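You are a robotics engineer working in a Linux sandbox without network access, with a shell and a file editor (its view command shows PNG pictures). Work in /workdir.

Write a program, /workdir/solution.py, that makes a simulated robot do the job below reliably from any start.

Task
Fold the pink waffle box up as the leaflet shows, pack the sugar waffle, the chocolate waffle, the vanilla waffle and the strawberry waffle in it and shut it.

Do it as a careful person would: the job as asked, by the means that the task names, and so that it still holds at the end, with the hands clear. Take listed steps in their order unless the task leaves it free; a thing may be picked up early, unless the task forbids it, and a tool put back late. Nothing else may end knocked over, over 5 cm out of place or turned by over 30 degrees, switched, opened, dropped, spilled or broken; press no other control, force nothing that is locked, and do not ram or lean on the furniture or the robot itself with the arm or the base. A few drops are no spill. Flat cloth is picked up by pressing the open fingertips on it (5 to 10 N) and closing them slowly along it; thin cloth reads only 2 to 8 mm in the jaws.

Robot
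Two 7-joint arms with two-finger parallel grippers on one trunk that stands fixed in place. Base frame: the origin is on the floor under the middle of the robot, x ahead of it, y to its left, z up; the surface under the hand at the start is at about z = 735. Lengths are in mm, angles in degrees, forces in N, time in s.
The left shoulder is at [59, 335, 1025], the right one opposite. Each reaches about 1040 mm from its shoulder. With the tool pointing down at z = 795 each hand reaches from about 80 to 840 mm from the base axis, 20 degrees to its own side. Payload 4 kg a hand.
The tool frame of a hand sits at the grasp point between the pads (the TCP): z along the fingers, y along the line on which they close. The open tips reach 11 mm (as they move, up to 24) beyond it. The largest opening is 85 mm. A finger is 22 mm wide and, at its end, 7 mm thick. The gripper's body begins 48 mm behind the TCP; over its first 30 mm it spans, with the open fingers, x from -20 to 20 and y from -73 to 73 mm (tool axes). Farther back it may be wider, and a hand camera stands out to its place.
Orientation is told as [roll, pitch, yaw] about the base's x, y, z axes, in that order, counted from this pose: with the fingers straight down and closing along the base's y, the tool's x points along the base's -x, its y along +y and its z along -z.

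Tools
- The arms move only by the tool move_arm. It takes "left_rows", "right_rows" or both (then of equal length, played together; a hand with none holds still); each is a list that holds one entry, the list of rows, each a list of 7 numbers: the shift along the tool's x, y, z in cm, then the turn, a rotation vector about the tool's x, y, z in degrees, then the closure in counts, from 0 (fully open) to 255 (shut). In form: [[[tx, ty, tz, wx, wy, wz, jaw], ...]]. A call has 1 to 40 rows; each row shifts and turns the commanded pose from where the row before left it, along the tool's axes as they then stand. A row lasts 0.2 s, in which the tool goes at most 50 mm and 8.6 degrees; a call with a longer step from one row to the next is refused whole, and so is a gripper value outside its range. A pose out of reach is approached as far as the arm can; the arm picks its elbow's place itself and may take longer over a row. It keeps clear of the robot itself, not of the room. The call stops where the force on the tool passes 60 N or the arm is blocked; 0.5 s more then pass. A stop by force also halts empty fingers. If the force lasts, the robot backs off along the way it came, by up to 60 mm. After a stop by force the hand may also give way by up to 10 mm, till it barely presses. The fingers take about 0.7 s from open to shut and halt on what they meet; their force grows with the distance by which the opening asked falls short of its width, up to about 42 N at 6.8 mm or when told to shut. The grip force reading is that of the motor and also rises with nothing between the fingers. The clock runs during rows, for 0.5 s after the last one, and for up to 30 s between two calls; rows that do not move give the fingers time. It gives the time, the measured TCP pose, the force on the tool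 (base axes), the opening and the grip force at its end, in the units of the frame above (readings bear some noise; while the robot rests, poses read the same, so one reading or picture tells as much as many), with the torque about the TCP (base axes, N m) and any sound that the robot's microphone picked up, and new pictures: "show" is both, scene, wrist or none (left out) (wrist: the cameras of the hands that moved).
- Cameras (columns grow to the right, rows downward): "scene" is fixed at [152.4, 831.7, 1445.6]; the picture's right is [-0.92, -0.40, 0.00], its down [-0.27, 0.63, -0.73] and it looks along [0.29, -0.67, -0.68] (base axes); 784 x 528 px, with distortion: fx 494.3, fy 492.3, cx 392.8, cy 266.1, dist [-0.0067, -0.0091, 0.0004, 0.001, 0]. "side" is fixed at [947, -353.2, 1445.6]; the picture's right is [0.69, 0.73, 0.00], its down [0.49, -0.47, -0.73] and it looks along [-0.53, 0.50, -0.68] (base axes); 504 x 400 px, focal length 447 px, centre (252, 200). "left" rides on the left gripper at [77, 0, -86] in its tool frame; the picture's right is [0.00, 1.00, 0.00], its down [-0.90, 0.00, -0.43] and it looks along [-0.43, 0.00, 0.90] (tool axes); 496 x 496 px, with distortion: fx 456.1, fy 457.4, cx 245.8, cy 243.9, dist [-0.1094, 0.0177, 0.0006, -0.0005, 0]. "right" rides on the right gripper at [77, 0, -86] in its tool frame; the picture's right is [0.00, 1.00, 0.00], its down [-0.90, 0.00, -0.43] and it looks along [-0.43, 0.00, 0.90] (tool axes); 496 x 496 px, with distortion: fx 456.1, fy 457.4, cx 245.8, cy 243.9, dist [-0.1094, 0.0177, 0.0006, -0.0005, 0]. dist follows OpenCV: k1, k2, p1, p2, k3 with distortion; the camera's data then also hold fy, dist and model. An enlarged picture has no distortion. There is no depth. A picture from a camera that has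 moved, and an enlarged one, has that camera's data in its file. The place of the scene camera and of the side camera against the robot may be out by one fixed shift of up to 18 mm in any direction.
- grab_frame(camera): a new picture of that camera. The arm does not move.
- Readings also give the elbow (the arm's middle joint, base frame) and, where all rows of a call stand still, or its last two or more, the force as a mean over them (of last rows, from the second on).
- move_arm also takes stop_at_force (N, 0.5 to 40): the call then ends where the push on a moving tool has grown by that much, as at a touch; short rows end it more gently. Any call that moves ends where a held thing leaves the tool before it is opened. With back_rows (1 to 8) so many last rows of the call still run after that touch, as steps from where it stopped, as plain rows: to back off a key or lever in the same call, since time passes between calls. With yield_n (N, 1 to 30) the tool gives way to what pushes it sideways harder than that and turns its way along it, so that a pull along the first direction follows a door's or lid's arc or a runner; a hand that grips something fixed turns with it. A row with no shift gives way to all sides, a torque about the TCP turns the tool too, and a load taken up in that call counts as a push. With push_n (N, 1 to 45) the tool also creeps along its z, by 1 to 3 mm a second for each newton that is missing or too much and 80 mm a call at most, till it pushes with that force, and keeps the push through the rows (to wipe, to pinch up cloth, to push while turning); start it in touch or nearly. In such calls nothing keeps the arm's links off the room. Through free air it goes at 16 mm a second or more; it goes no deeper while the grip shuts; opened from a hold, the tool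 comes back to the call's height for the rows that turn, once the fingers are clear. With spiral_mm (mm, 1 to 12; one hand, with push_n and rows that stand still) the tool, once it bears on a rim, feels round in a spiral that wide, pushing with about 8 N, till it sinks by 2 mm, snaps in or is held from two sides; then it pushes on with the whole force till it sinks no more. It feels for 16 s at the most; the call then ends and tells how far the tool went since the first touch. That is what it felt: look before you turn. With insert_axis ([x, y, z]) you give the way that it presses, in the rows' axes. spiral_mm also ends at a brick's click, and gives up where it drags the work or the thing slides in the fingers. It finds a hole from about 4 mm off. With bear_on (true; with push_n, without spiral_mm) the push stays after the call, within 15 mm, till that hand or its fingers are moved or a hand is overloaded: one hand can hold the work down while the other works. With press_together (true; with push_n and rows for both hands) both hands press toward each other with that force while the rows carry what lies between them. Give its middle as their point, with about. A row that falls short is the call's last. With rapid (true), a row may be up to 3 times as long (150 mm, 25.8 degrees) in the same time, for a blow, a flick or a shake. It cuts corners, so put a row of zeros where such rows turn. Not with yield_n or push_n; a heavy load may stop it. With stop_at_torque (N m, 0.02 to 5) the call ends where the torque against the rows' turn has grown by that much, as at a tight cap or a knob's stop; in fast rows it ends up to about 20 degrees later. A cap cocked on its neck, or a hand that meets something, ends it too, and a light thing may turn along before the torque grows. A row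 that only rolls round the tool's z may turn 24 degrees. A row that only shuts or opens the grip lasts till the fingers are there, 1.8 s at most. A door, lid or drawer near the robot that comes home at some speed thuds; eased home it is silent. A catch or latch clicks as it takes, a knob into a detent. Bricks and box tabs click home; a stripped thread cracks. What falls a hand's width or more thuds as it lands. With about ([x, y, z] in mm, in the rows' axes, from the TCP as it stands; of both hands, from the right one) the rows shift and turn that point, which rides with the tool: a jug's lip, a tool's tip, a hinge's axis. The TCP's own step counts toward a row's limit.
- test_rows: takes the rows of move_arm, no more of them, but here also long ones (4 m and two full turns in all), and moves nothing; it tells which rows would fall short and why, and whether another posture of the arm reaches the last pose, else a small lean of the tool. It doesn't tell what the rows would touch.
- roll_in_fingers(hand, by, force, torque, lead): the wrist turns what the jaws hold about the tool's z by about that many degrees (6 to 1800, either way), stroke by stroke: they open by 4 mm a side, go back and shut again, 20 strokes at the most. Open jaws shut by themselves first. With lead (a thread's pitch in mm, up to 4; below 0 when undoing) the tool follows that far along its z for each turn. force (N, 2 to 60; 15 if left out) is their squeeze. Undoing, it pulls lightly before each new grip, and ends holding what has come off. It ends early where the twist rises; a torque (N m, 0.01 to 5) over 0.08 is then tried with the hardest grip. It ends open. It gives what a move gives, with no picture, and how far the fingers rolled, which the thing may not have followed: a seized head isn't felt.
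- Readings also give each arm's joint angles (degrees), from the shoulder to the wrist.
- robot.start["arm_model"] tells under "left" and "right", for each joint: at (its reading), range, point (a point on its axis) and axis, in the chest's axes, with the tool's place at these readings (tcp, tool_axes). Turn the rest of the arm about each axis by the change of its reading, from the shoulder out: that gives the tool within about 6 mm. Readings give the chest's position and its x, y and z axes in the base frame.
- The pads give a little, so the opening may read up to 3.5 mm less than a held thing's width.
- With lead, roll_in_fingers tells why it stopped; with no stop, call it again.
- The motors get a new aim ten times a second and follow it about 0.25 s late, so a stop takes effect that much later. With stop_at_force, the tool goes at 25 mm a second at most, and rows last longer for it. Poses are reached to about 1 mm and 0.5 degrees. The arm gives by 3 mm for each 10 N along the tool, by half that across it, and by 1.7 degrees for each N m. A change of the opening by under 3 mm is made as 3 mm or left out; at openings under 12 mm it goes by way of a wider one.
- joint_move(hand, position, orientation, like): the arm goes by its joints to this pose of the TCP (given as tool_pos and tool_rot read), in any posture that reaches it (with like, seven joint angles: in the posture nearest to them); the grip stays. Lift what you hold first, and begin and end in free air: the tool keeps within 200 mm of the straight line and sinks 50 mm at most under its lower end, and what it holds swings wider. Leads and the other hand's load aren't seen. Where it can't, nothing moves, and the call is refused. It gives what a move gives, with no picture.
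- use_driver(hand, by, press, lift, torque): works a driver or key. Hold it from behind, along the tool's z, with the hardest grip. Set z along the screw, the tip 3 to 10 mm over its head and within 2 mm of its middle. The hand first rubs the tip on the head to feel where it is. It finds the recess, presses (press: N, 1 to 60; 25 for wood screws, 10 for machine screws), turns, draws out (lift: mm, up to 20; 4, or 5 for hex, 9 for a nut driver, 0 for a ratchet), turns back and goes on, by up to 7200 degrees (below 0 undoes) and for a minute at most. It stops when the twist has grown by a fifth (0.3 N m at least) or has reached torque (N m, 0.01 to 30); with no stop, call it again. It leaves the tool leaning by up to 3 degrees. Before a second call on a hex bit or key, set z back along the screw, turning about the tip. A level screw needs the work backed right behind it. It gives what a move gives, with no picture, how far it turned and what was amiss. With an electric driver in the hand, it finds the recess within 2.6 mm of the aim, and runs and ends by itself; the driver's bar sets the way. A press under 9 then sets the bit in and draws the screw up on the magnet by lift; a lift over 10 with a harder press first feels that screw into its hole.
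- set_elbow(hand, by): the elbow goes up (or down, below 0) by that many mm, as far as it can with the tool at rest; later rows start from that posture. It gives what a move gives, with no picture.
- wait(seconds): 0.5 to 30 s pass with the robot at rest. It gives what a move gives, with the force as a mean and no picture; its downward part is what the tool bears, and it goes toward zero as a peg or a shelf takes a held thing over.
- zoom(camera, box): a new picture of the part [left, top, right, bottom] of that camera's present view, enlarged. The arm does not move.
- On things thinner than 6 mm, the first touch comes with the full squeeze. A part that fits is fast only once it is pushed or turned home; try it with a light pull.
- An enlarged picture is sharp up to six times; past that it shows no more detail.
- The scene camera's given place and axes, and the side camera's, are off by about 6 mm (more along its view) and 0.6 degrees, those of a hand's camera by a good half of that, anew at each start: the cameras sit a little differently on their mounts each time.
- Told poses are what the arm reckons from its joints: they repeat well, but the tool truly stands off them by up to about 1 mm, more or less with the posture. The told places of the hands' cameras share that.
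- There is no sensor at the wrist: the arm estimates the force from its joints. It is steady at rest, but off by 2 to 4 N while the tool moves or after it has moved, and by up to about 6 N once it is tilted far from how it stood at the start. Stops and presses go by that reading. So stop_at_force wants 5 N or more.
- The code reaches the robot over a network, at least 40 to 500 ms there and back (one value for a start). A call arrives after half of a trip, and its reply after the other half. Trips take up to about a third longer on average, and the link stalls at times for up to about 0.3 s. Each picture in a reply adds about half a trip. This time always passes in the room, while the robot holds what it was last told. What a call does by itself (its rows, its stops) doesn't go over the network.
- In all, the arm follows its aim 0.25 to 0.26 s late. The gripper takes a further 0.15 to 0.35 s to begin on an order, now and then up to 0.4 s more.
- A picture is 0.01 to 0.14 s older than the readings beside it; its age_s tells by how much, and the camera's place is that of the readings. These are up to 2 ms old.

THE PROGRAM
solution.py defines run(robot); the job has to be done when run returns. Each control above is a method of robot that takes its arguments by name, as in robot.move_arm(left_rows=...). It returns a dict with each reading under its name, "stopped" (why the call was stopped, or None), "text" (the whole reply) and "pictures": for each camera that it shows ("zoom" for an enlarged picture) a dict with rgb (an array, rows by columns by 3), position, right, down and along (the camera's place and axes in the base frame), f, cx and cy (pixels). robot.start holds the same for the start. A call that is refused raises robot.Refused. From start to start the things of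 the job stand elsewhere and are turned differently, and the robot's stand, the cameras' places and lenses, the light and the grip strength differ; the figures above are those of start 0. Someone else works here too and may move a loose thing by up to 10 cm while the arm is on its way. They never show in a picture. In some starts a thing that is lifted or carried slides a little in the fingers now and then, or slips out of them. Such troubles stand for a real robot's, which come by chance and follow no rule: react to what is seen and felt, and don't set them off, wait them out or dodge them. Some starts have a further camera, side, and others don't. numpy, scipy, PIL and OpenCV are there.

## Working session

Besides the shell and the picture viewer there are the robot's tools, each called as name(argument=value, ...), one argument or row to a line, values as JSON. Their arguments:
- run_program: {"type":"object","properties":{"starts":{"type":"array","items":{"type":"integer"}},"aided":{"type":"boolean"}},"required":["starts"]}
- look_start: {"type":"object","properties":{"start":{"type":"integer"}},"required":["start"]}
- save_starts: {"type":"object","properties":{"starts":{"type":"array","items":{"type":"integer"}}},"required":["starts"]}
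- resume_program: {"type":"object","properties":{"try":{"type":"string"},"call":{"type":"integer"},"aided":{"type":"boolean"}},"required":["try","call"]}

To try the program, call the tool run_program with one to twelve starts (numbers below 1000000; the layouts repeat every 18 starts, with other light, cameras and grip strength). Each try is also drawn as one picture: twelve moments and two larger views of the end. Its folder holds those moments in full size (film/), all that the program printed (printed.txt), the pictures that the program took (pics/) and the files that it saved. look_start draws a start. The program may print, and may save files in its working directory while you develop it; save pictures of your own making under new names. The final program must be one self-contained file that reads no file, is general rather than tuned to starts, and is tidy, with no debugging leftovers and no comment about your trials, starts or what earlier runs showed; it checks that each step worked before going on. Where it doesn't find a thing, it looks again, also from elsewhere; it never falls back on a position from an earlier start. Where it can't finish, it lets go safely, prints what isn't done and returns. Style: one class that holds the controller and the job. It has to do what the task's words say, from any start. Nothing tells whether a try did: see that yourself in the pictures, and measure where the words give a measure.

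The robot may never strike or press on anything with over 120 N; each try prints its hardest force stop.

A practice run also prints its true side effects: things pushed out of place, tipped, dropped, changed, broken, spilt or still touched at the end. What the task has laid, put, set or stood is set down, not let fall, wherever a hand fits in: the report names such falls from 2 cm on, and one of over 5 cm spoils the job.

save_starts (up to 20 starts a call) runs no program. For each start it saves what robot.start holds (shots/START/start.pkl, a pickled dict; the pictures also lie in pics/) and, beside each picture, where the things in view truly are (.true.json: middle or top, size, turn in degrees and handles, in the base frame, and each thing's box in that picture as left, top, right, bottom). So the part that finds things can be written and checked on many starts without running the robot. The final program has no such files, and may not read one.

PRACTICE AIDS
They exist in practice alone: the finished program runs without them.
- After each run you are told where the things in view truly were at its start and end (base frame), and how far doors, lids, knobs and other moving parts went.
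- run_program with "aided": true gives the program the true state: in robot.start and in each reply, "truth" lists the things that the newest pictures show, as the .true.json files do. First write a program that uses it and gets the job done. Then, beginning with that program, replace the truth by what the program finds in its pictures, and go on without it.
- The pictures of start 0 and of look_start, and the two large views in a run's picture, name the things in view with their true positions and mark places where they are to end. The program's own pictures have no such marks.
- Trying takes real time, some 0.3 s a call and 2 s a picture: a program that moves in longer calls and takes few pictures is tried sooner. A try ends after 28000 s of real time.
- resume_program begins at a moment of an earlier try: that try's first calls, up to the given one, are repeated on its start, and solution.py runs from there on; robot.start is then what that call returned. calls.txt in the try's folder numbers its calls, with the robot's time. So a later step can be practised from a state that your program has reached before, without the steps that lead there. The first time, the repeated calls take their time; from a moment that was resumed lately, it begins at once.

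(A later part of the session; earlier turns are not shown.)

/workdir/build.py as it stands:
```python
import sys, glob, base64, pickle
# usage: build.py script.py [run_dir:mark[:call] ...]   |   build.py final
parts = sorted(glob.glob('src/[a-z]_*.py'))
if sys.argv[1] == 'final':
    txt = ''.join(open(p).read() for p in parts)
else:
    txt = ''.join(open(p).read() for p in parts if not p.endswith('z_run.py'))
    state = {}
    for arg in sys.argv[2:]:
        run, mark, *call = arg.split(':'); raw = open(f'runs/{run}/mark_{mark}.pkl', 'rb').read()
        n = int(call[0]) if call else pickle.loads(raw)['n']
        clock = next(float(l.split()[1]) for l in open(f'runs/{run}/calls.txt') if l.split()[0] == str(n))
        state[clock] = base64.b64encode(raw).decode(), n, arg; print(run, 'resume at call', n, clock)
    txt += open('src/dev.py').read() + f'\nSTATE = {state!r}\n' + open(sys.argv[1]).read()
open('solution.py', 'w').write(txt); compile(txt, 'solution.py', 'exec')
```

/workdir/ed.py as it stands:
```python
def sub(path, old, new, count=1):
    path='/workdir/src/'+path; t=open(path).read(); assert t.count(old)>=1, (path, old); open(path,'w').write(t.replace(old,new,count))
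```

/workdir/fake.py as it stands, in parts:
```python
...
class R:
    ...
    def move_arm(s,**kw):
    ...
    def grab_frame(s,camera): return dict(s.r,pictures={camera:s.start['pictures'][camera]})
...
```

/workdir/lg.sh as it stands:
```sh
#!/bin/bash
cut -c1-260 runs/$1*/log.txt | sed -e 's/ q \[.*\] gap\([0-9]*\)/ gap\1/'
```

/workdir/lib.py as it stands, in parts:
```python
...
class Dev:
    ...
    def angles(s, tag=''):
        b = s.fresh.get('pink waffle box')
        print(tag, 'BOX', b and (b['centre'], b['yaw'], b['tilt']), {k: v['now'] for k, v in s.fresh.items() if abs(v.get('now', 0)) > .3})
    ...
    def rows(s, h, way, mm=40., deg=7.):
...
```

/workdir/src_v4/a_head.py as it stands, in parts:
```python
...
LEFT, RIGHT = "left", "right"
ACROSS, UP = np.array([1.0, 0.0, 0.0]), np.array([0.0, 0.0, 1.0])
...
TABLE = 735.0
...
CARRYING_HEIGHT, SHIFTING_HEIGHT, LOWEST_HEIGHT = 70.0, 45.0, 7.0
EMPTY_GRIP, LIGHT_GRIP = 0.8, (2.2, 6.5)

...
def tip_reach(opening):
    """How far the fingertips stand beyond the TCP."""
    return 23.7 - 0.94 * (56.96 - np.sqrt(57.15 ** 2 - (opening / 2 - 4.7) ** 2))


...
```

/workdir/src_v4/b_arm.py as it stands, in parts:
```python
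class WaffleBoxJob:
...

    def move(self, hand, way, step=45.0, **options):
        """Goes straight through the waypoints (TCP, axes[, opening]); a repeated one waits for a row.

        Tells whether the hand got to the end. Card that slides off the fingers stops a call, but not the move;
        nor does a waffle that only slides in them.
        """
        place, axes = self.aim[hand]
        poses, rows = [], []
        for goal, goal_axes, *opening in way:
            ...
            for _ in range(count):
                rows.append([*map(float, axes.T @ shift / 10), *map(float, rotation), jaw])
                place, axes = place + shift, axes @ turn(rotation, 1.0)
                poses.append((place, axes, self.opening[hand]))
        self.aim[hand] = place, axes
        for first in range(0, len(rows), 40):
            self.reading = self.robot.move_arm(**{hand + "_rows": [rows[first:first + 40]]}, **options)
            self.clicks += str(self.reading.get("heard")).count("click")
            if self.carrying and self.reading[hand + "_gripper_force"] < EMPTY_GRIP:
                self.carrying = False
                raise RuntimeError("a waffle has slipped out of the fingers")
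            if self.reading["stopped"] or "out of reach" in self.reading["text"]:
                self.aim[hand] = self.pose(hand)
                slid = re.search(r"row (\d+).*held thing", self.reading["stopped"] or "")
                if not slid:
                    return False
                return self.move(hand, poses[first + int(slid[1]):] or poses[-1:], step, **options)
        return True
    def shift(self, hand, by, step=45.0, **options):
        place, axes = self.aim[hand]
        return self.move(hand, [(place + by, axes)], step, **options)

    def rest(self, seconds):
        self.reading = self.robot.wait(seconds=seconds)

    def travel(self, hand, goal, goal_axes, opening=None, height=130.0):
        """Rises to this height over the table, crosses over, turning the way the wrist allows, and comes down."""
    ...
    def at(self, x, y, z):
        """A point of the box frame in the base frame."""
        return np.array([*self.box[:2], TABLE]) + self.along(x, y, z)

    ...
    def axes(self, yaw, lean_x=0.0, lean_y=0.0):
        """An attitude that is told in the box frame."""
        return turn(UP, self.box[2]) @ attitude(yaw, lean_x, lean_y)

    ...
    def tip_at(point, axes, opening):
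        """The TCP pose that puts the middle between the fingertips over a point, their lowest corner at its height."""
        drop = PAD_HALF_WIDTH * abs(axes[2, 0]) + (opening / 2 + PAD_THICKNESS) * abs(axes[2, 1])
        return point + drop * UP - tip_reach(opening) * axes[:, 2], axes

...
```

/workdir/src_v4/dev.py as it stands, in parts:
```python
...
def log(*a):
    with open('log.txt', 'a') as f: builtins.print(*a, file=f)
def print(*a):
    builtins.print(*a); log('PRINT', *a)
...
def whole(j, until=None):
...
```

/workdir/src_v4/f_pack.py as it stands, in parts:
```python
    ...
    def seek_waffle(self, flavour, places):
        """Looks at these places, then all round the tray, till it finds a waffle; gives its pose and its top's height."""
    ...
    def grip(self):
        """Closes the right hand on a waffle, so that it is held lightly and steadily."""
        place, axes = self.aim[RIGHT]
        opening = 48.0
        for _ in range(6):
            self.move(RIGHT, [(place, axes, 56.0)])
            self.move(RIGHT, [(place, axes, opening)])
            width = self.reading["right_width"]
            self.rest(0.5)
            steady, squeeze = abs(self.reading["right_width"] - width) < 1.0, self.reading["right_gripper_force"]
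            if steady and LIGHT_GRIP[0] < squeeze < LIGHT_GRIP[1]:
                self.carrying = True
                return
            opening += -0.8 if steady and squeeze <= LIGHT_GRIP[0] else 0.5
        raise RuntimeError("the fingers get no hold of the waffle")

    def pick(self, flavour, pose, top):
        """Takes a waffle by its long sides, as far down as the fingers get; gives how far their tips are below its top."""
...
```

```bash
cd /workdir && tail -n 12 runs/059_start1016/solution.py | cut -c1-200; tail -n 5 runs/055_start1016/solution.py | cut -c1-200; ls runs/046_start1013 | grep mark; for r in 060_start2025 060_start2026 060_start2027 060_start2029 060_start2033; do ./lg.sh $r | awk '/STEP front wall/,/STEP back wall/' | grep -E '^#.* r tip' | grep -oE 'w[0-9.]+ g[0-9.]+' | tail -9 | tr '\n' ';'; echo; done; for r in 046_start1014 056_start2024; do ./lg.sh $r | grep -B7 slipped | grep '^#' | sed -e 's/lag \[[^]]*\]//' | cut -c1-170; done
```

```text
def whole(j, until=None):
    if not j.done:
        j.survey(); j.done.append('survey'); j.locate_box(j.take()); log('MOUNTS', {k: np.round(v, 2).tolist() for k, v in j.mounts.items()}); j.mark('survey')
    for step in j.plan():
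        if step[0] not in j.done:
            j.now = step[0]; j.fold(*step); j.done.append(step[0]); j.mark(step[0])
            if step[0] == until: return
    print('ALL DONE, clicks', j.clicks)

STATE = {295.4: ('gASVqhQAAAAAAAB9lCiMBXN0YXRllH2UKIwIc2hvdWxkZXKUfZQojARsZWZ0lIwWbnVtcHkuX2NvcmUubXVsdGlhcnJheZSMDF9yZWNvbnN0cnVjdJSTlIwFbnVtcHmUjAduZGFycmF5lJOUSwCFlEMBYpSHlFKUKEsBSwOFlGgJjAVkdHlwZZ
def script(j):
    j.peeks = ('back wall',); j.watch = ('floor', 'back wall', 'lid', 'far back ear', 'far wall'); whole(j, 'back wall')
            if step[0] == until: return
    print('ALL DONE, clicks', j.clicks)

STATE = {284.6: ('gASVpRQAAAAAAAB9lCiMBXN0YXRllH2UKIwIc2hvdWxkZXKUfZQojARsZWZ0lIwWbnVtcHkuX2NvcmUubXVsdGlhcnJheZSMDF9yZWNvbnN0cnVjdJSTlIwFbnVtcHmUjAduZGFycmF5lJOUSwCFlEMBYpSHlFKUKEsBSwOFlGgJjAVkdHlwZZ
def script(j): whole(j)
mark_back_ears.pkl
mark_back_wall.pkl
mark_far_wall.pkl
mark_far_wing.pkl
mark_flap.pkl
mark_front_ears.pkl
mark_front_wall.pkl
mark_lid.pkl
mark_near_wall.pkl
mark_near_wing.pkl
mark_packing.pkl
mark_survey.pkl
w38.4 g3.3;w38.4 g2.6;w8.1 g22.5;w8.1 g15.7;w30.4 g0.1;w0.0 g20.1;w0.0 g19.6;w0.0 g20.0;w85.1 g0.1;
w38.1 g2.6;w8.1 g25.3;w8.1 g35.8;w30.1 g0.2;w0.0 g35.5;w0.0 g35.4;w0.0 g34.5;w0.0 g35.6;w85.2 g0.1;
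w41.9 g10.3;w8.1 g15.8;w8.1 g13.2;w30.1 g0.0;w0.0 g18.3;w0.0 g17.8;w0.0 g17.8;w0.0 g18.1;w85.2 g0.1;
w47.1 g0.4;w40.1 g3.2;w8.4 g9.0;w8.0 g15.2;w30.4 g0.0;w0.0 g15.7;w0.0 g15.5;w0.0 g15.8;w85.1 g0.1;
w46.1 g1.1;w38.4 g1.5;w8.0 g23.0;w8.0 g19.7;w30.1 g0.1;w0.0 g31.9;w0.0 g32.3;w0.0 g32.0;w85.1 g0.0;
#370 647s r tip [  26.7 -330.4   35.8]  att [-68   0   0] F [-1.  -0.9  1.5] w68.5 g0.1 gap602 
#372 649s r tip [  26.8 -330.8   18. ]  att [-68   0   0] F [-0.5 -0.5  0.5] w68.5 g0.0 gap602 
#373 650s r tip [  26.9 -331.    15.3]  att [-68   0   0] F [-0.4 -0.5  0.6] w56.5 g0.2 gap602 
#374 652s r tip [  27.2 -330.5   14.4]  att [-68   0   0] F [-0.4 -0.6  1.5] w50.5 g2.2 gap602 
#376 655s r tip [  27.1 -330.7   69.9]  att [-68   0   0] F [-1.3 -0.4 -0.1] w49.2 g0.1 gap603 STOP stopped in row 3 (right hand): the held thing left the tool; the comma
#384 700s r tip [  -0.4 -195.1   35.2]  att [-38   0   0] F [ 0.2 -0.4  0.6] w64.0 g0.1 gap466 
#386 704s r tip [  -0.6 -195.5   11.9]  att [-38   0   0] F [0.9 0.6 0.9] w64.0 g0.0 gap467 
#387 705s r tip [  -0.5 -195.5   10.3]  att [-39   0   0] F [0.7 0.8 0.8] w56.0 g0.1 gap467 
#388 707s r tip [  -0.5 -195.4    9.4]  att [-39   0   0] F [0.2 0.6 3.4] w49.2 g3.2 gap467 
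#390 711s r tip [  -0.5 -194.8   70.9]  att [-38   0   0] F [-0.7  0.9 -1.2] w54.7 g1.9 gap467 STOP stopped in row 4 (right hand): the held thing left the tool; the comma
#391 712s r tip [   0.6 -193.7   69.4]  att [-38   0   0] F [-1.4  1.1 -0.8] w48.5 g0.0 gap466 
```

```bash
cd /workdir && grep MARK runs/046_start1013/log.txt | tail -5; cat > exp_i.py <<'E'
def script(j):
    j.now = 'packing'; T = j.robot.truth; j.angles.setdefault('floor', 0.0); j.laid = set()
    def state(fl):
        j.robot.grab_frame(camera=RIGHT); t = T[fl + ' waffle']; p, ax = j.pose(RIGHT)
        return f"{t['centre'][2] + 10 - (p[2] - tip_reach(50.0)):.0f},{(np.array(t['centre']) - p) @ ax[:, 0]:.0f}"
    out = {48.0: [], 49.6: []}
    for rep in range(5):
      for fl in ('sugar', 'chocolate', 'vanilla', 'strawberry'):
        for opening in ((48.0, 49.6) if rep % 2 else (49.6, 48.0)):
            def grip():
                for _ in range(4):
                    j.move(RIGHT, [(*j.aim[RIGHT], 56.0)]); j.move(RIGHT, [(*j.aim[RIGHT], opening)]); w = j.reading['right_width']; j.rest(0.5)
                    if abs(w - j.reading['right_width']) < 1 and 1 < j.reading['right_gripper_force'] < 6.5: break
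            j.grip = grip
            try:
                pose, top = j.seek_waffle(fl, [])
                j.pick(fl, pose, top); g = j.reading['right_gripper_force']; home = j.aim[RIGHT]
                j.shift(RIGHT, 30 * UP, step=20.0)
                p, ax = j.aim[RIGHT]
                j.move(RIGHT, [(p + 4 * ax[:, 0], ax), (p - 4 * ax[:, 0], ax)] * 8 + [(p, ax)])
                s = state(fl); lost = j.reading['right_gripper_force'] < 0.7
                out[opening].append(f"{g}:" + ('LOST' if lost else s))
                if not lost: j.move(RIGHT, [home], step=4.0, stop_at_force=7.0)
                j.move(RIGHT, [(*j.aim[RIGHT], 58.0)])
            except RuntimeError as e:
                print(fl, e)
            j.shift(RIGHT, 50 * UP)
    for k, v in out.items(): print(k, *v)
E
python3 build.py exp_i.py 056_start2024:setting_upright 046_start1013:back_wall
```

```text
@@ MARK near wing call 244 clock 411.0
@@ MARK flap call 271 clock 460.5
@@ MARK back wall call 295 clock 498.1
@@ MARK packing call 427 clock 660.8
@@ MARK lid call 464 clock 714.1
056_start2024 resume at call 308 588.7
046_start1013 resume at call 295 498.8
```

resume_program(
  try="056_start2024",
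  call=308,
  aided=true,
)

```text
start 2024: the program ran to its end; ended at 1620 s after 645 calls; force stops 0; side effects: none; picture: runs/064_start2024/film.png
truly, at the start (base frame, mm): pink waffle box middle [407.0, 234.0, 736.0], turned -18.0 degrees; sugar waffle middle [494.0, -220.0, 749.0], turned -43.0 degrees; pink waffle box inside top [408.0, 236.0, 737.0], turned -18.0 degrees; chocolate waffle middle [548.0, -166.0, 749.0], turned -48.0 degrees; vanilla waffle middle [413.0, -140.0, 749.0], turned -46.0 degrees; strawberry waffle middle [467.0, -85.0, 749.0], turned -42.0 degrees; pink waffle box right side middle [531.0, 193.0, 736.0], turned to 0.0 degrees (shut 90.0, open 0.0); pink waffle box right back ear middle [565.0, 297.0, 736.0], turned to 0.0 degrees (shut 90.0, open 0.0); pink waffle box back wall middle [442.0, 339.0, 736.0], turned to -0.0 degrees (shut 90.0, open 0.0); pink waffle box right front ear middle [496.0, 87.0, 736.0], turned to -0.0 degrees (shut 90.0, open 0.0); pink waffle box front wall middle [373.0, 130.0, 736.0], turned to -0.0 degrees (shut 90.0, open 0.0); pink waffle box wall top middle [364.0, 104.0, 736.0], turned to -0.0 degrees (shut 90.0, open 0.0); pink waffle box right lid wing middle [591.0, 404.0, 736.0], turned to 0.0 degrees (shut 90.0, open 0.0); pink waffle box inner wall middle [356.0, 79.0, 736.0], turned to -0.0 degrees (shut 90.0, open 0.0); waffle tray middle [481.0, -153.0, 741.0], turned -135.0 degrees; pink waffle box lid middle [475.0, 439.0, 736.0], turned to 0.0 degrees (shut 90.0, open 0.0)
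truly, at the end (base frame, mm): pink waffle box middle [478.0, 107.0, 736.0], turned -3.0 degrees; sugar waffle middle [494.0, -221.0, 749.0], turned -45.0 degrees; pink waffle box inside top [478.0, 108.0, 737.0], turned -3.0 degrees; chocolate waffle middle [550.0, -164.0, 749.0], turned -50.0 degrees; vanilla waffle middle [415.0, -139.0, 749.0], turned -48.0 degrees; strawberry waffle middle [468.0, -85.0, 749.0], turned -46.0 degrees; waffle tray middle [480.0, -153.0, 741.0], turned -135.0 degrees; pink waffle box lid flap middle [493.0, 364.0, 876.0], turned to 60.8 degrees (shut 90.0, open 0.0); pink waffle box wall top middle [474.0, 24.0, 785.0], turned to 83.1 degrees (shut 90.0, open 0.0); pink waffle box front wall middle [473.0, 21.0, 761.0], turned to 89.5 degrees (shut 90.0, open 0.0); pink waffle box inner wall middle [474.0, 27.0, 762.0], turned to 96.0 degrees (shut 90.0, open 0.0); pink waffle box right front ear middle [550.0, 20.0, 760.0], turned to 89.6 degrees (shut 90.0, open 0.0); pink waffle box lid middle [489.0, 299.0, 810.0], turned to -0.8 degrees (shut 90.0, open 0.0); pink waffle box left lid wing middle [387.0, 297.0, 828.0], turned to 91.7 degrees (shut 90.0, open 0.0); pink waffle box right lid wing middle [591.0, 285.0, 828.0], turned to 89.7 degrees (shut 90.0, open 0.0); pink waffle box right side middle [584.0, 101.0, 761.0], turned to 89.8 degrees (shut 90.0, open 0.0)
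truly, parts that move: pink waffle box right side turns from 90 (shut) to 0 (open) degrees: 0 at the start, 0 to 138.7 on the way, 89.8 at the end; pink waffle box right back ear turns from 90 (shut) to 0 (open) degrees: 0 at the start, -5.9 to 146.8 on the way, 85.8 at the end; pink waffle box back wall turns from 90 (shut) to 0 (open) degrees: -0 at the start, -0 to 89 on the way, 35.2 at the end; pink waffle box right front ear turns from 90 (shut) to 0 (open) degrees: -0 at the start, -5.9 to 147.3 on the way, 89.6 at the end; pink waffle box front wall turns from 90 (shut) to 0 (open) degrees: -0 at the start, -0 to 90.5 on the way, 89.5 at the end; pink waffle box wall top turns from 90 (shut) to 0 (open) degrees: -0 at the start, -0 to 99.6 on the way, 83.1 at the end; pink waffle box right lid wing turns from 90 (shut) to 0 (open) degrees: 0 at the start, 0 to 151.8 on the way, 89.7 at the end; pink waffle box inner wall turns from 90 (shut) to 0 (open) degrees: -0 at the start, -0 to 108 on the way, 96 at the end
48.0 4.7:13,-0 2.0:14,1 3.0:14,0 4.6:12,-0 5.0:12,0 3.2:11,1 4.5:LOST 2.7:15,0 4.2:14,-0 3.1:12,0 2.6:12,-0 2.4:10,-1 4.4:9,0 2.6:13,1 3.6:14,0 2.3:13,1 4.3:6,0 3.1:15,-1 3.9:13,0 3.3:12,0
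49.6 3.9:14,1 3.6:14,0 3.9:14,1 3.4:12,1 3.2:11,0 1.4:15,1 2.0:14,0 2.3:15,1 3.5:14,0 1.8:13,1 1.8:13,0 2.3:11,-0 3.8:9,1 1.2:LOST 2.0:15,-0 2.7:12,-0 3.0:13,1 1.2:15,1 2.0:14,0 2.9:13,0
```

resume_program(
  try="046_start1013",
  call=295,
  aided=true,
)

```text
start 1013: the program ran to its end; ended at 1459 s after 662 calls; force stops 0; side effects: none; picture: runs/065_start1013/film.png
truly, at the start (base frame, mm): pink waffle box middle [349.0, 253.0, 736.0], turned -7.0 degrees; sugar waffle middle [437.0, -159.0, 749.0], turned 56.0 degrees; pink waffle box inside top [350.0, 255.0, 737.0], turned -7.0 degrees; chocolate waffle middle [376.0, -114.0, 749.0], turned 51.0 degrees; vanilla waffle middle [369.0, -251.0, 749.0], turned 53.0 degrees; strawberry waffle middle [308.0, -206.0, 749.0], turned 57.0 degrees; pink waffle box right side middle [479.0, 237.0, 736.0], turned to 0.0 degrees (shut 90.0, open 0.0); waffle tray middle [372.0, -182.0, 741.0], turned -36.0 degrees; pink waffle box right front ear middle [465.0, 126.0, 736.0], turned to -0.0 degrees (shut 90.0, open 0.0); pink waffle box right back ear middle [492.0, 345.0, 736.0], turned to 0.0 degrees (shut 90.0, open 0.0); waffle box leaflet middle [739.0, 102.0, 868.0], turned -87.0 degrees; pink waffle box front wall middle [335.0, 144.0, 736.0], turned to -0.0 degrees (shut 90.0, open 0.0); pink waffle box back wall middle [363.0, 362.0, 736.0], turned to -0.0 degrees (shut 90.0, open 0.0); pink waffle box wall top middle [332.0, 117.0, 736.0], turned to -0.0 degrees (shut 90.0, open 0.0); pink waffle box inner wall middle [329.0, 91.0, 736.0], turned to -0.0 degrees (shut 90.0, open 0.0); pink waffle box right lid wing middle [497.0, 455.0, 736.0], turned to 0.0 degrees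 (shut 90.0, open 0.0)
truly, at the end (base frame, mm): pink waffle box middle [494.0, 82.0, 736.0], turned 0.0 degrees; sugar waffle middle [436.0, -157.0, 749.0], turned 57.0 degrees; pink waffle box inside top [494.0, 84.0, 737.0], turned 0.0 degrees; chocolate waffle middle [375.0, -108.0, 749.0], turned 52.0 degrees; vanilla waffle middle [370.0, -251.0, 749.0], turned 54.0 degrees; strawberry waffle middle [307.0, -203.0, 749.0], turned 57.0 degrees; pink waffle box lid flap middle [494.0, 336.0, 882.0], turned to 57.3 degrees (shut 90.0, open 0.0); waffle tray middle [373.0, -182.0, 741.0], turned -36.0 degrees; pink waffle box lid middle [494.0, 272.0, 814.0], turned to -0.4 degrees (shut 90.0, open 0.0); pink waffle box right lid wing middle [596.0, 264.0, 831.0], turned to 89.9 degrees (shut 90.0, open 0.0); pink waffle box left lid wing middle [392.0, 264.0, 831.0], turned to 90.7 degrees (shut 90.0, open 0.0); pink waffle box back wall middle [494.0, 187.0, 751.0], turned to 36.9 degrees (shut 90.0, open 0.0); pink waffle box right back ear middle [574.0, 167.0, 760.0], turned to 86.5 degrees (shut 90.0, open 0.0); pink waffle box left back ear middle [414.0, 167.0, 761.0], turned to 85.9 degrees (shut 90.0, open 0.0); pink waffle box wall top middle [494.0, -1.0, 785.0], turned to 83.3 degrees (shut 90.0, open 0.0); pink waffle box front wall middle [494.0, -3.0, 761.0], turned to 89.4 degrees (shut 90.0, open 0.0)
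truly, parts that move: pink waffle box right side turns from 90 (shut) to 0 (open) degrees: 0 at the start, 0 to 137.9 on the way, 89.7 at the end; pink waffle box right front ear turns from 90 (shut) to 0 (open) degrees: -0 at the start, -4.5 to 145.4 on the way, 89.6 at the end; pink waffle box right back ear turns from 90 (shut) to 0 (open) degrees: 0 at the start, -4.4 to 149.1 on the way, 86.5 at the end; pink waffle box front wall turns from 90 (shut) to 0 (open) degrees: -0 at the start, -0 to 90.8 on the way, 89.4 at the end; pink waffle box back wall turns from 90 (shut) to 0 (open) degrees: -0 at the start, -0.1 to 89.1 on the way, 36.9 at the end; pink waffle box wall top turns from 90 (shut) to 0 (open) degrees: -0 at the start, -0 to 99.6 on the way, 83.3 at the end; pink waffle box inner wall turns from 90 (shut) to 0 (open) degrees: -0 at the start, -0 to 107.5 on the way, 95.8 at the end; pink waffle box right lid wing turns from 90 (shut) to 0 (open) degrees: 0 at the start, 0 to 152.5 on the way, 89.9 at the end
48.0 3.5:13,1 4.1:13,1 4.0:15,1 4.1:7,0 3.0:14,2 4.1:14,1 3.8:15,2 3.7:13,1 4.0:13,2 3.6:14,2 3.6:13,1 4.2:7,1 3.7:14,2 3.8:13,2 4.2:14,2 4.1:14,1 3.6:13,2 4.6:11,2 3.6:10,1 4.5:10,2
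49.6 2.4:13,1 3.1:13,2 4.2:13,1 3.1:15,2 2.9:14,1 2.8:16,3 3.0:14,1 2.8:13,1 3.1:12,1 2.7:14,1 2.4:14,1 2.4:12,1 2.5:14,3 3.0:LOST 3.1:15,2 2.6:14,1 2.5:13,1 3.2:13,2 2.4:12,1 3.0:10,2
```

```bash
cd /workdir && python3 - <<'E'
from ed import sub
sub('a_head.py','EMPTY_GRIP, LIGHT_GRIP = 0.8, (2.2, 6.5)','GRIP_OPENING, EMPTY_GRIP, LIGHT_GRIP = 49.6, 0.5, (1.3, 6.5)')
sub('f_pack.py','opening = 48.0','opening = GRIP_OPENING')
sub('b_arm.py','''            if self.carrying and self.reading[hand + "_gripper_force"] < EMPTY_GRIP:
''','''            if self.carrying and self.is_empty(hand):
''')
sub('b_arm.py','''    def move(self, hand, way''','''    def is_empty(self, hand):
        """Whether the fingers squeeze nothing, in two readings running."""
        if self.reading[hand + "_gripper_force"] < EMPTY_GRIP:
            self.rest(0.5)
        return self.reading[hand + "_gripper_force"] < EMPTY_GRIP

    def move(self, hand, way''')
E
grep -n -A32 'def is_empty' src/b_arm.py | tail -18; sed -n '/for first in range/,/return True/p' src/b_arm.py
```

```text
44-            self.opening[hand] = opening[0] if opening else self.opening[hand]
45-            jaw = int(round(255 * (1 - self.opening[hand] / FULL_OPENING)))
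46-            rotation = Rotation.from_matrix(axes.T @ goal_axes).as_rotvec(degrees=True)
47-            count = int(max(1, np.ceil(np.linalg.norm(goal - place) / step), np.ceil(np.linalg.norm(rotation) / 8.0)))
48-            shift, rotation = (goal - place) / count, rotation / count
49-            for _ in range(count):
50-                rows.append([*map(float, axes.T @ shift / 10), *map(float, rotation), jaw])
51-                place, axes = place + shift, axes @ turn(rotation, 1.0)
52-                poses.append((place, axes, self.opening[hand]))
53-        self.aim[hand] = place, axes
54-        for first in range(0, len(rows), 40):
55-            self.reading = self.robot.move_arm(**{hand + "_rows": [rows[first:first + 40]]}, **options)
56-            self.clicks += str(self.reading.get("heard")).count("click")
57-            if self.carrying and self.is_empty(hand):
58-                self.carrying = False
59-                raise RuntimeError("a waffle has slipped out of the fingers")
60-            if self.reading["stopped"] or "out of reach" in self.reading["text"]:
61-                self.aim[hand] = self.pose(hand)
        for first in range(0, len(rows), 40):
            self.reading = self.robot.move_arm(**{hand + "_rows": [rows[first:first + 40]]}, **options)
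            self.clicks += str(self.reading.get("heard")).count("click")
            if self.carrying and self.is_empty(hand):
                self.carrying = False
                raise RuntimeError("a waffle has slipped out of the fingers")
            if self.reading["stopped"] or "out of reach" in self.reading["text"]:
                self.aim[hand] = self.pose(hand)
                slid = re.search(r"row (\d+).*held thing", self.reading["stopped"] or "")
                if not slid:
                    return False
                return self.move(hand, poses[first + int(slid[1]):] or poses[-1:], step, **options)
        return True
```

```bash
cd /workdir && python3 - <<'E'
from ed import sub
sub('b_arm.py','''            self.reading = self.robot.move_arm(**{hand + "_rows": [rows[first:first + 40]]}, **options)
            self.clicks += str(self.reading.get("heard")).count("click")
''','''            reply = self.reading = self.robot.move_arm(**{hand + "_rows": [rows[first:first + 40]]}, **options)
            self.clicks += str(reply.get("heard")).count("click")
''')
sub('b_arm.py','''            if self.reading["stopped"] or "out of reach" in self.reading["text"]:''','''            if reply["stopped"] or "out of reach" in reply["text"]:''')
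sub('b_arm.py','''held thing", self.reading["stopped"] or "")''','''held thing", reply["stopped"] or "")''')
E
cat > exp_j.py <<'E'
DROPS = {'sugar': (47.5, 40.0, 0.0), 'chocolate': (-30.0, -20.0, -20.0), 'vanilla': (40.0, 5.0, -10.0), 'strawberry': (-40.0, -55.0, -15.0)}
def script(j):
    lay = j.lay
    def dropping(fl, bite):
        if fl in DROPS:
            x, y, yaw = DROPS.pop(fl)
            j.shift(RIGHT, (TABLE + 70 + tip_reach(50.0) - j.aim[RIGHT][0][2]) * UP, step=20.0)
            j.travel(RIGHT, *j.tip_at(j.at(x, y, 70), j.axes(yaw), 50.0), height=0.0); log('DROP', fl)
            j.move(RIGHT, [(*j.aim[RIGHT], 60.0)])
        lay(fl, bite)
    j.lay = dropping
    whole(j)
E
python3 build.py exp_j.py 060_start2027:setting_upright 060_start2026:setting_upright 056_start2024:setting_upright
```

```text
060_start2027 resume at call 312 551.3
060_start2026 resume at call 309 698.1
056_start2024 resume at call 308 588.7
```

resume_program(
  try="060_start2026",
  call=309,
  aided=true,
)

```text
start 2026: the program ran to its end; ended at 3001 s after 1424 calls; force stops 0; side effects: waffle strawberry was dropped, not set down; sugar waffle was let fall 5 cm into its place; strawberry waffle was let fall 6 cm into its place; picture: runs/066_start2026/film.png
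truly, at the start (base frame, mm): pink waffle box middle [434.0, 232.0, 736.0], turned 28.0 degrees; sugar waffle middle [489.0, -58.0, 749.0], turned 106.0 degrees; pink waffle box inside top [433.0, 234.0, 737.0], turned 28.0 degrees; chocolate waffle middle [416.0, -76.0, 749.0], turned 101.0 degrees; vanilla waffle middle [516.0, -168.0, 749.0], turned 103.0 degrees; strawberry waffle middle [443.0, -186.0, 749.0], turned 107.0 degrees; pink waffle box front wall middle [486.0, 136.0, 736.0], turned to -0.0 degrees (shut 90.0, open 0.0); pink waffle box right side middle [549.0, 295.0, 736.0], turned to 0.0 degrees (shut 90.0, open 0.0); pink waffle box wall top middle [499.0, 112.0, 736.0], turned to -0.0 degrees (shut 90.0, open 0.0); pink waffle box right front ear middle [602.0, 196.0, 736.0], turned to -0.0 degrees (shut 90.0, open 0.0); pink waffle box inner wall middle [512.0, 88.0, 736.0], turned to -0.0 degrees (shut 90.0, open 0.0); waffle tray middle [466.0, -122.0, 741.0], turned 14.0 degrees; pink waffle box back wall middle [382.0, 329.0, 736.0], turned to -0.0 degrees (shut 90.0, open 0.0); pink waffle box right back ear middle [497.0, 391.0, 736.0], turned to 0.0 degrees (shut 90.0, open 0.0); pink waffle box left side middle [319.0, 170.0, 736.0], turned to 0.0 degrees (shut 90.0, open 0.0); pink waffle box left front ear middle [372.0, 72.0, 736.0], turned to -0.0 degrees (shut 90.0, open 0.0)
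truly, at the end (base frame, mm): pink waffle box middle [476.0, 221.0, 736.0], turned -8.0 degrees; sugar waffle middle [528.0, 254.0, 747.0], turned 172.0 degrees; pink waffle box inside top [477.0, 222.0, 737.0], turned -8.0 degrees; chocolate waffle middle [432.0, 270.0, 747.0], turned 172.0 degrees; vanilla waffle middle [516.0, 173.0, 747.0], turned 172.0 degrees; strawberry waffle middle [422.0, 180.0, 747.0], turned 172.0 degrees; pink waffle box lid flap middle [515.0, 477.0, 874.0], turned to 59.7 degrees (shut 90.0, open 0.0); pink waffle box lid middle [505.0, 412.0, 809.0], turned to -1.6 degrees (shut 90.0, open 0.0); pink waffle box wall top middle [464.0, 138.0, 785.0], turned to 94.9 degrees (shut 90.0, open 0.0); pink waffle box left lid wing middle [403.0, 419.0, 827.0], turned to 91.3 degrees (shut 90.0, open 0.0); pink waffle box right lid wing middle [606.0, 389.0, 827.0], turned to 87.4 degrees (shut 90.0, open 0.0); pink waffle box front wall middle [464.0, 136.0, 761.0], turned to 89.5 degrees (shut 90.0, open 0.0); pink waffle box inner wall middle [465.0, 142.0, 760.0], turned to 84.2 degrees (shut 90.0, open 0.0); pink waffle box right side middle [582.0, 205.0, 761.0], turned to 90.1 degrees (shut 90.0, open 0.0); pink waffle box left side middle [371.0, 236.0, 761.0], turned to 89.8 degrees (shut 90.0, open 0.0); pink waffle box back wall middle [492.0, 325.0, 750.0], turned to 35.1 degrees (shut 90.0, open 0.0)
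truly, parts that move: pink waffle box front wall turns from 90 (shut) to 0 (open) degrees: -0 at the start, -0 to 90.7 on the way, 89.5 at the end; pink waffle box right side turns from 90 (shut) to 0 (open) degrees: 0 at the start, 0 to 90.2 on the way, 90.1 at the end; pink waffle box wall top turns from 90 (shut) to 0 (open) degrees: -0 at the start, -0 to 95.8 on the way, 94.9 at the end; pink waffle box right front ear turns from 90 (shut) to 0 (open) degrees: -0 at the start, -0 to 89.6 on the way, 89.6 at the end; pink waffle box inner wall turns from 90 (shut) to 0 (open) degrees: -0 at the start, -0 to 96.6 on the way, 84.2 at the end; pink waffle box back wall turns from 90 (shut) to 0 (open) degrees: -0 at the start, -0 to 36.4 on the way, 35.1 at the end; pink waffle box right back ear turns from 90 (shut) to 0 (open) degrees: 0 at the start, 0 to 86.5 on the way, 86.1 at the end; pink waffle box left side turns from 90 (shut) to 0 (open) degrees: 0 at the start, 0 to 89.8 on the way, 89.8 at the end
 it should be.
Trying again: the waffle is not where it should be.
Trying again: the fingers met something at the strawberry waffle.
Trying again: a waffle has slipped out of the fingers.
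Trying again: the fingers met something at the strawberry waffle.
Trying again: the fingers met something at the strawberry waffle.
Trying again: the fingers met something at the strawberry waffle.
Trying again: the fingers met something at the strawberry waffle.
Trying again: the fingers met something at the strawberry waffle.
Trying again: the fingers met something at the strawberry waffle.
Trying again: the fingers met something at the strawberry waffle.
Trying again: the right hand did not get to its place.
Trying again: the right hand did not get to its place.
Trying again: the fingers met something at the vanilla waffle.
Trying again: the fingers met something at the vanilla waffle.
Trying again: the fingers met something at the vanilla waffle.
Trying again: the waffle is not where it should be.
Trying again: the waffle is not where it should be.
Trying again: the waffle is not where it should be.
Trying again: the fingers met something at the vanilla waffle.
Trying again: the fingers met something at the vanilla waffle.
Trying again: the fingers met something at the strawberry waffle.
Trying again: the fingers met something at the vanilla waffle.
Trying again: the fingers met something at the strawberry waffle.
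Trying again: the fingers met something at the strawberry waffle.
Trying again: the fingers met something at the vanilla waffle.
Trying again: the vanilla waffle did not get into the box.
Trying again: the fingers met something at the vanilla waffle.
Trying again: the fingers met something at the vanilla waffle.
Trying again: the fingers met something at the vanilla waffle.
Trying again: the waffle is not where it should be.
Trying again: the waffle is not where it should be.
Trying again: the waffle is not where it should be.
Trying again: the fingers met something at the vanilla waffle.
Trying again: the fingers met something at the vanilla waffle.
Trying again: the fingers met something at the vanilla waffle.
Trying again: a waffle has slipped out of the fingers.
Trying again: the fingers met something at the strawberry waffle.
Trying again: the fingers met something at the strawberry waffle.
Trying again: the fingers met something at the vanilla waffle.
Trying again: the vanilla waffle did not get into the box.
TROUBLE the step 'packing' did not succeed
```

```bash
cd /workdir && ./lg.sh 066_start2026 | sed -e 's/lag \[[^]]*\]//' -e 's/ gap[0-9]*//' -e 's/stopped in row/row/' | grep -vE '^#[0-9]+ [0-9]+s l tip|^==|att \[-90 +0 -35\]|waffle tray|leaflet' | cut -c1-175 | sed -n 8,112p
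```

```text
   waffles
#326 729s r tip [   9.8 -284.7  220.8]  att [-90   0 -25] F [-1.3  2.  -1. ] w84.9 g0.0 
   waffles vani [ 516.7 -169.4  102.7] top 24 err [ 0.7 -1.4 -0.3  0. ] stra [ 442.7 -187.7  106.7] top 24 err [-0.3 -1.7 -0.3  0. ] suga [489.4 -58.3 105.7] top 24 err [ 0.4 
#328 733s r tip [  33.3 -197.    72.2]  att [-74   0   0] F [-0.8  1.2  0.2] w63.5 g0.0 
   waffles suga [490.1 -58.6 105.4] top 24 err [ 1.1 -0.6 -0.6  0. ] choc [428.4 -59.  101.3] top 24 err [12.4 17.   0.3  0. ]
#330 735s r tip [  34.  -198.    35.3]  att [-75   0   0] F [-0.7 -0.  -1.9] w63.5 g0.0 
   waffles suga [490.1 -58.6 105.7] top 24 err [ 1.1 -0.6 -0.3  0. ]
#332 739s r tip [  34.3 -198.2   12.4]  att [-74   0   0] F [-0.2  0.7  0.1] w63.5 g0.1 
#333 740s r tip [  34.2 -198.2   10.5]  att [-74   0   0] F [-0.2  0.6 -0.1] w55.5 g0.1 
#334 742s r tip [  34.2 -198.2   10.2]  att [-74   0   0] F [-0.   0.5  1.3] w50.5 g2.5 
#336 745s r tip [  34.6 -198.2   71. ]  att [-74   0   0] F [ 0.1 -2.  -2.4] w50.5 g2.1 
#337 749s r tip [47.6 40.6 70.1]  att [0 0 0] F [-0.9  1.4 -2.3] w50.5 g1.3 
DROP sugar
#338 750s r tip [47.9 40.  72.6]  att [0 0 0] F [-0.7  1.4 -1.6] w60.5 g0.1 
PRINT Trying again: a waffle has slipped out of the fingers.
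#342 756s r tip [47.9 39.8 75.7]  att [0 0 0] F [-0.7  1.5 -1.7] w72.5 g0.1 
#343 757s r tip [47.3 40.3 94.2]  att [0 0 0] F [ 0.8  0.7 -3.4] w71.9 g0.1 
#354 776s r tip [  0.4 -24.6 180.9]  att [-90   0 -25] F [-1.1 -0.1 -1.7] w85.2 g0.1 
   waffles suga [503.9 178.2 179.3] top 22 err [-0.1 -0.8 -0.7  0. ]
#356 778s r tip [ 48.1  15.1 221.2]  att [-90   0 -25] F [-2.8 -0.6 -2.6] w85.2 g0.1 
   waffles suga [503.1 178.  179.3] top 24 err [-0.9 -1.  -0.7  2. ]
#358 784s r tip [47.1 39.5 69.2]  att [-1  0  0] F [-1.   0.3 -1.6] w61.1 g0.0 
   waffles suga [503.7 178.3 179.3] top 22 err [-0.3 -0.7 -0.7  0. ]
#360 786s r tip [47.3 39.6 32. ]  att [-1  0  0] F [ 0.5  0.1 -0.6] w61.1 g0.0 
   waffles suga [504.3 178.6 179.3] top 22 err [ 0.3 -0.4 -0.7  0. ]
#362 789s r tip [48.  39.5 18.2]  att [-1  0  0] F [ 1.3  0.2 -1.5] w61.1 g0.0 
#363 790s r tip [48.  40.  17.7]  att [-1  0  0] F [ 1.5  0.1 -1.5] w56.1 g0.0 
#364 792s r tip [48.1 39.9 17.3]  att [-1  0  0] F [0.7 0.4 1. ] w48.0 g4.0 
#366 795s r tip [48.4 40.5 45.1]  att [-1  0  0] F [-0.8  0.3 -2.3] w48.0 g3.4 
#367 796s r tip [48.3 40.2 44.5]  att [0 0 0] F [-0.9  0.7 -2.1] w48.0 g3.3 
   waffles suga [502.5 179.4 179.6] top 51 err [-1.5 -0.6 -0.4  1. ]
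#373 803s r tip [49.5 40.7 37.8]  att [ 0  0 -3] F [-0.5 -0.7  0.5] w48.0 g3.3 
#374 805s r tip [49.4 41.2 18.1]  att [ 0  0 -3] F [-2.4 -0.   2. ] w48.0 g3.8 
#375 806s r tip [49.5 40.8 19.7]  att [ 0  0 -3] F [-1.4 -0.8  0. ] w58.0 g0.1 
#376 808s r tip [49.9 37.  89.7]  att [ 0  0 -3] F [ 0.6 -0.6 -3.2] w57.7 g0.0 
#377 812s r tip [  0.8 -25.4 180.8]  att [-90   0 -25] F [-1.3  0.9 -0.7] w85.2 g0.1 
   waffles suga [505.  178.7 179. ] top 22 err [ 0.  -0.3 -1.   0. ]
#379 815s r tip [  12.7 -285.3  220.9]  att [-90   0 -25] F [-0.5  0.3 -1.3] w85.2 g0.2 
   waffles vani [ 516.7 -169.7  103. ] top 24 err [ 0.7 -1.7  0.   0. ] stra [ 442.4 -187.7  106.7] top 24 err [-0.6 -1.7 -0.3  0. ] choc [414.4 -76.  100.4] top 24 err [-0.6 
#381 819s r tip [ -40.6 -215.6   72.4]  att [-79   0   0] F [ 0.3  0.3 -1. ] w64.5 g0.0 
   waffles choc [416.1 -77.3 101.6] top 24 err [ 1.1 -1.3  0.6  0. ]
#383 822s r tip [ -38.9 -217.2   35.7]  att [-78   0   0] F [-0.1  0.8 -0.1] w64.5 g0.1 
   waffles choc [416.1 -77.6 101. ] top 24 err [ 1.1 -1.6  0.   0. ]
#385 825s r tip [ -38.5 -217.4   12.2]  att [-79   0   0] F [ 0.3  0.1 -0.1] w64.5 g0.1 
#386 827s r tip [ -38.5 -217.4   10.3]  att [-79   0   0] F [0.3 0.  0. ] w56.4 g0.0 
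#387 828s r tip [ -38.6 -217.4    9.6]  att [-79   0   0] F [0.5 0.2 0.4] w49.9 g2.1 
#389 832s r tip [ -38.4 -217.3   70.7]  att [-79   0   0] F [-0.4 -0.7 -2.7] w49.9 g2.3 
#390 835s r tip [-29.9 -20.1  69.8]  att [-20   0   0] F [-0.2 -0.7 -0.6] w49.9 g2.0 
DROP chocolate
#391 836s r tip [-30.2 -19.3  72.1]  att [-20   0   0] F [-0.2 -0.3 -0.3] w59.5 g0.1 
PRINT Trying again: a waffle has slipped out of the fingers.
#395 842s r tip [-30.1 -19.3  75.3]  att [-20   0   0] F [-0.1 -0.3 -0.2] w71.6 g0.1 
#396 843s r tip [-29.4 -19.6  94.8]  att [-20   0   0] F [ 0.3  2.  -2.2] w71.6 g0.1 
#407 860s r tip [ -1.  -24.9 179.8]  att [-90   0 -25] F [ 0.2  0.4 -2.6] w85.2 g0.1 
   waffles suga [505.2 178.9  -1. ] top 22 err [ 0.2 -0.1 -1.   0. ] choc [423.9 120.6 159.4] top 22 err [-0.1 -0.4 -0.6  0. ]
#409 863s r tip [-30.7 -45.  219.7]  att [-90   0 -25] F [-0.8  0.1 -2.8] w85.2 g0.1 
   waffles suga [504.6 178.2 179.6] top 24 err [-0.4 -0.8 -0.4  2. ] choc [423.9 120.6 159.7] top 24 err [-0.1 -0.4 -0.3  2. ]
#411 867s r tip [-33.7 -18.7  68.4]  att [-20   0   0] F [-1.  -0.9  0. ] w61.1 g0.1 
   waffles choc [425.9 121.3 159.6] top 22 err [ 1.9  0.3 -0.4  0. ]
#413 870s r tip [-31.6 -18.3  31.1]  att [-20   0   0] F [-0.1 -0.1  0. ] w61.1 g0.1 
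   waffles choc [425.9 121.  159.7] top 22 err [ 1.9 -0.  -0.3  0. ]
#415 873s r tip [-30.8 -18.5  17.9]  att [-20   0   0] F [-1.7 -1.5 -0.8] w61.1 g0.1 
#416 874s r tip [-30.8 -18.5  16.9]  att [-20   0   0] F [-1.8 -1.5 -0.8] w56.4 g0.0 
#417 876s r tip [-30.8 -18.3  16. ]  att [-20   0   0] F [-1.8 -1.5  0. ] w49.9 g2.3 
#419 879s r tip [-30.8 -18.4  44.8]  att [-20   0   0] F [ 0.2  0.8 -2.2] w49.9 g2.4 
#420 881s r tip [-47.9  40.7  44. ]  att [0 0 0] F [ 0.3 -0.3 -2.5] w49.9 g1.9 
   waffles choc [408.2 180.6 179.9] top 51 err [ 0.2  0.6 -0.1  0. ]
#426 887s r tip [-47.2  40.2  37. ]  att [ 0  0 -3] F [ 0.4 -1.1  0.2] w49.9 g2.0 
#427 889s r tip [-46.6  40.5  17.1]  att [ 0  0 -3] F [0.3 1.2 0.1] w49.9 g1.9 
#428 891s r tip [-46.5  40.4  18.6]  att [ 0  0 -3] F [-0.4  0.4 -0.6] w58.0 g0.1 
#429 892s r tip [-46.2  36.5  88.6]  att [ 0  0 -3] F [ 1.  -0.2 -1.4] w58.0 g0.0 
#430 896s r tip [  0.1 -25.6 179.3]  att [-90   0 -25] F [ 0.2  0.1 -0.5] w84.9 g0.0 
   waffles suga [504.9 178.7 179.3] top 22 err [-0.1 -0.3 -0.7  0. ] choc [408.9 179.7   0.1] top 22 err [-0.1 -1.3  0.1  0. ]
#432 900s r tip [   9.8 -285.9  220.3]  att [-90   0 -25] F [-0.   0.1 -1. ] w84.9 g0.1 
   waffles vani [ 516.7 -169.7  103. ] top 24 err [ 0.7 -1.7  0.   0. ] stra [ 443.  -188.   106.7] top 24 err [-0.  -2.  -0.3  0. ]
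#434 904s r tip [  59.6 -309.3   71.2]  att [-77   0   0] F [0.2 0.1 0.2] w63.9 g0.0 
   waffles vani [ 517.  -169.4  102.7] top 24 err [ 1.  -1.4 -0.3  0. ] stra [ 444.3 -188.   108. ] top 24 err [ 1.3 -2.   1.   0. ]
#436 906s r tip [  60.1 -309.4   34. ]  att [-77   0   0] F [-0.9 -0.2  0.4] w63.9 g0.2 
   waffles vani [ 517.3 -169.4  102.7] top 24 err [ 1.3 -1.4 -0.3  0. ]
#438 910s r tip [  60.7 -309.5   11.5]  att [-77   0   0] F [ 0.8  0.6 -1.4] w63.9 g0.1 
#439 911s r tip [  60.6 -309.6    9.8]  att [-77   0   0] F [ 0.8  0.7 -1.3] w56.1 g0.0 
#440 912s r tip [  60.8 -309.5    9.2]  att [-77   0   0] F [ 1.1  0.8 -0.1] w50.5 g2.0 
#442 916s r tip [  60.4 -309.6    9.5]  att [-77   0   0] F [-0.5  1.2 -2. ] w56.1 g0.0 
#443 917s r tip [  60.5 -309.6    8.8]  att [-77   0   0] F [-0.3  1.4 -1.1] w50.5 g1.4 
#445 920s r tip [  60.2 -310.    69.9]  att [-77   0   0] F [ 0.7  0.4 -0.8] w50.5 g1.7 
#446 924s r tip [39.   5.3 69.6]  att [-10   0   0] F [-0.   0.4 -0.8] w50.5 g1.4 
DROP vanilla
#447 925s r tip [39.2  4.9 71.9]  att [-10   0   0] F [-0.1  0.4 -0.5] w60.5 g0.1 
PRINT Trying again: a waffle has slipped out of the fingers.
#451 931s r tip [39.2  4.9 75. ]  att [-10   0   0] F [-0.   0.4 -0.6] w72.5 g0.0 
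#452 932s r tip [39.8  4.7 94.5]  att [-10   0   0] F [0.4 0.2 0.3] w72.5 g0.0 
#463 949s r tip [  0.  -25.3 179.8]  att [-90   0 -25] F [ 0.8 -1.1 -1.7] w85.2 g0.1 
   waffles vani [487.5 115.5   8.3] top 22 err [ 0.5 -0.5  0.3  0. ] suga [505.1 178.8  -0.7] top 22 err [ 0.1 -1.2 -0.7  0. ] choc [409.1 179.8 179.6] top 22 err [ 0.1 -1.2 -
#465 952s r tip [ 40.1 -20.5 220.6]  att [-90   0 -25] F [ 0.1 -0.8 -1.9] w85.2 g0.0 
   waffles vani [486.9 115.6   8.3] top 24 err [-0.1 -0.4  0.3  2. ] suga [504.5 178.6 179.3] top 24 err [-0.5 -1.4 -0.7  2. ] choc [408.9 179.6   0.1] top 24 err [-0.1 -1.4  
#467 957s r tip [ 29.8 -24.1  68.9]  att [8 0 0] F [-0.5  0.5 -0.7] w61.1 g0.1 
   waffles vani [487.6 116.3   8.1] top 22 err [0.6 0.3 0.1 0. ] suga [489.9 179.9  -0.6] top 22 err [-15.1  -0.1  -0.6   0. ]
#469 960s r tip [ 30.  -23.   32.3]  att [8 0 0] F [-0.   0.5 -1.7] w61.1 g0.1 
   waffles vani [487.6 116.6   8.4] top 22 err [0.6 0.6 0.4 0. ]
#471 963s r tip [ 30.7 -22.4  20.2]  att [8 0 0] F [-0.2 -0.6  1.1] w61.7 g1.3 
#472 964s r tip [ 30.4 -21.7  19.5]  att [8 0 0] F [-0.6  0.5  1.5] w56.7 g2.0 
#473 966s r tip [ 30.1 -21.1  19.5]  att [9 0 0] F [-0.2  0.4  2.9] w50.5 g3.2 
#475 969s r tip [ 31.1 -22.5  45.6]  att [8 0 0] F [-0.1 -0.  -2.7] w50.5 g1.5 
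#476 971s r tip [ 47.3 -26.9  44.9]  att [0 0 0] F [-1.5  0.5 -2.8] w50.5 g1.1 
   waffles vani [506.7 113.  179.3] top 45 err [ 2.7 -0.   0.3 -3.5]
```

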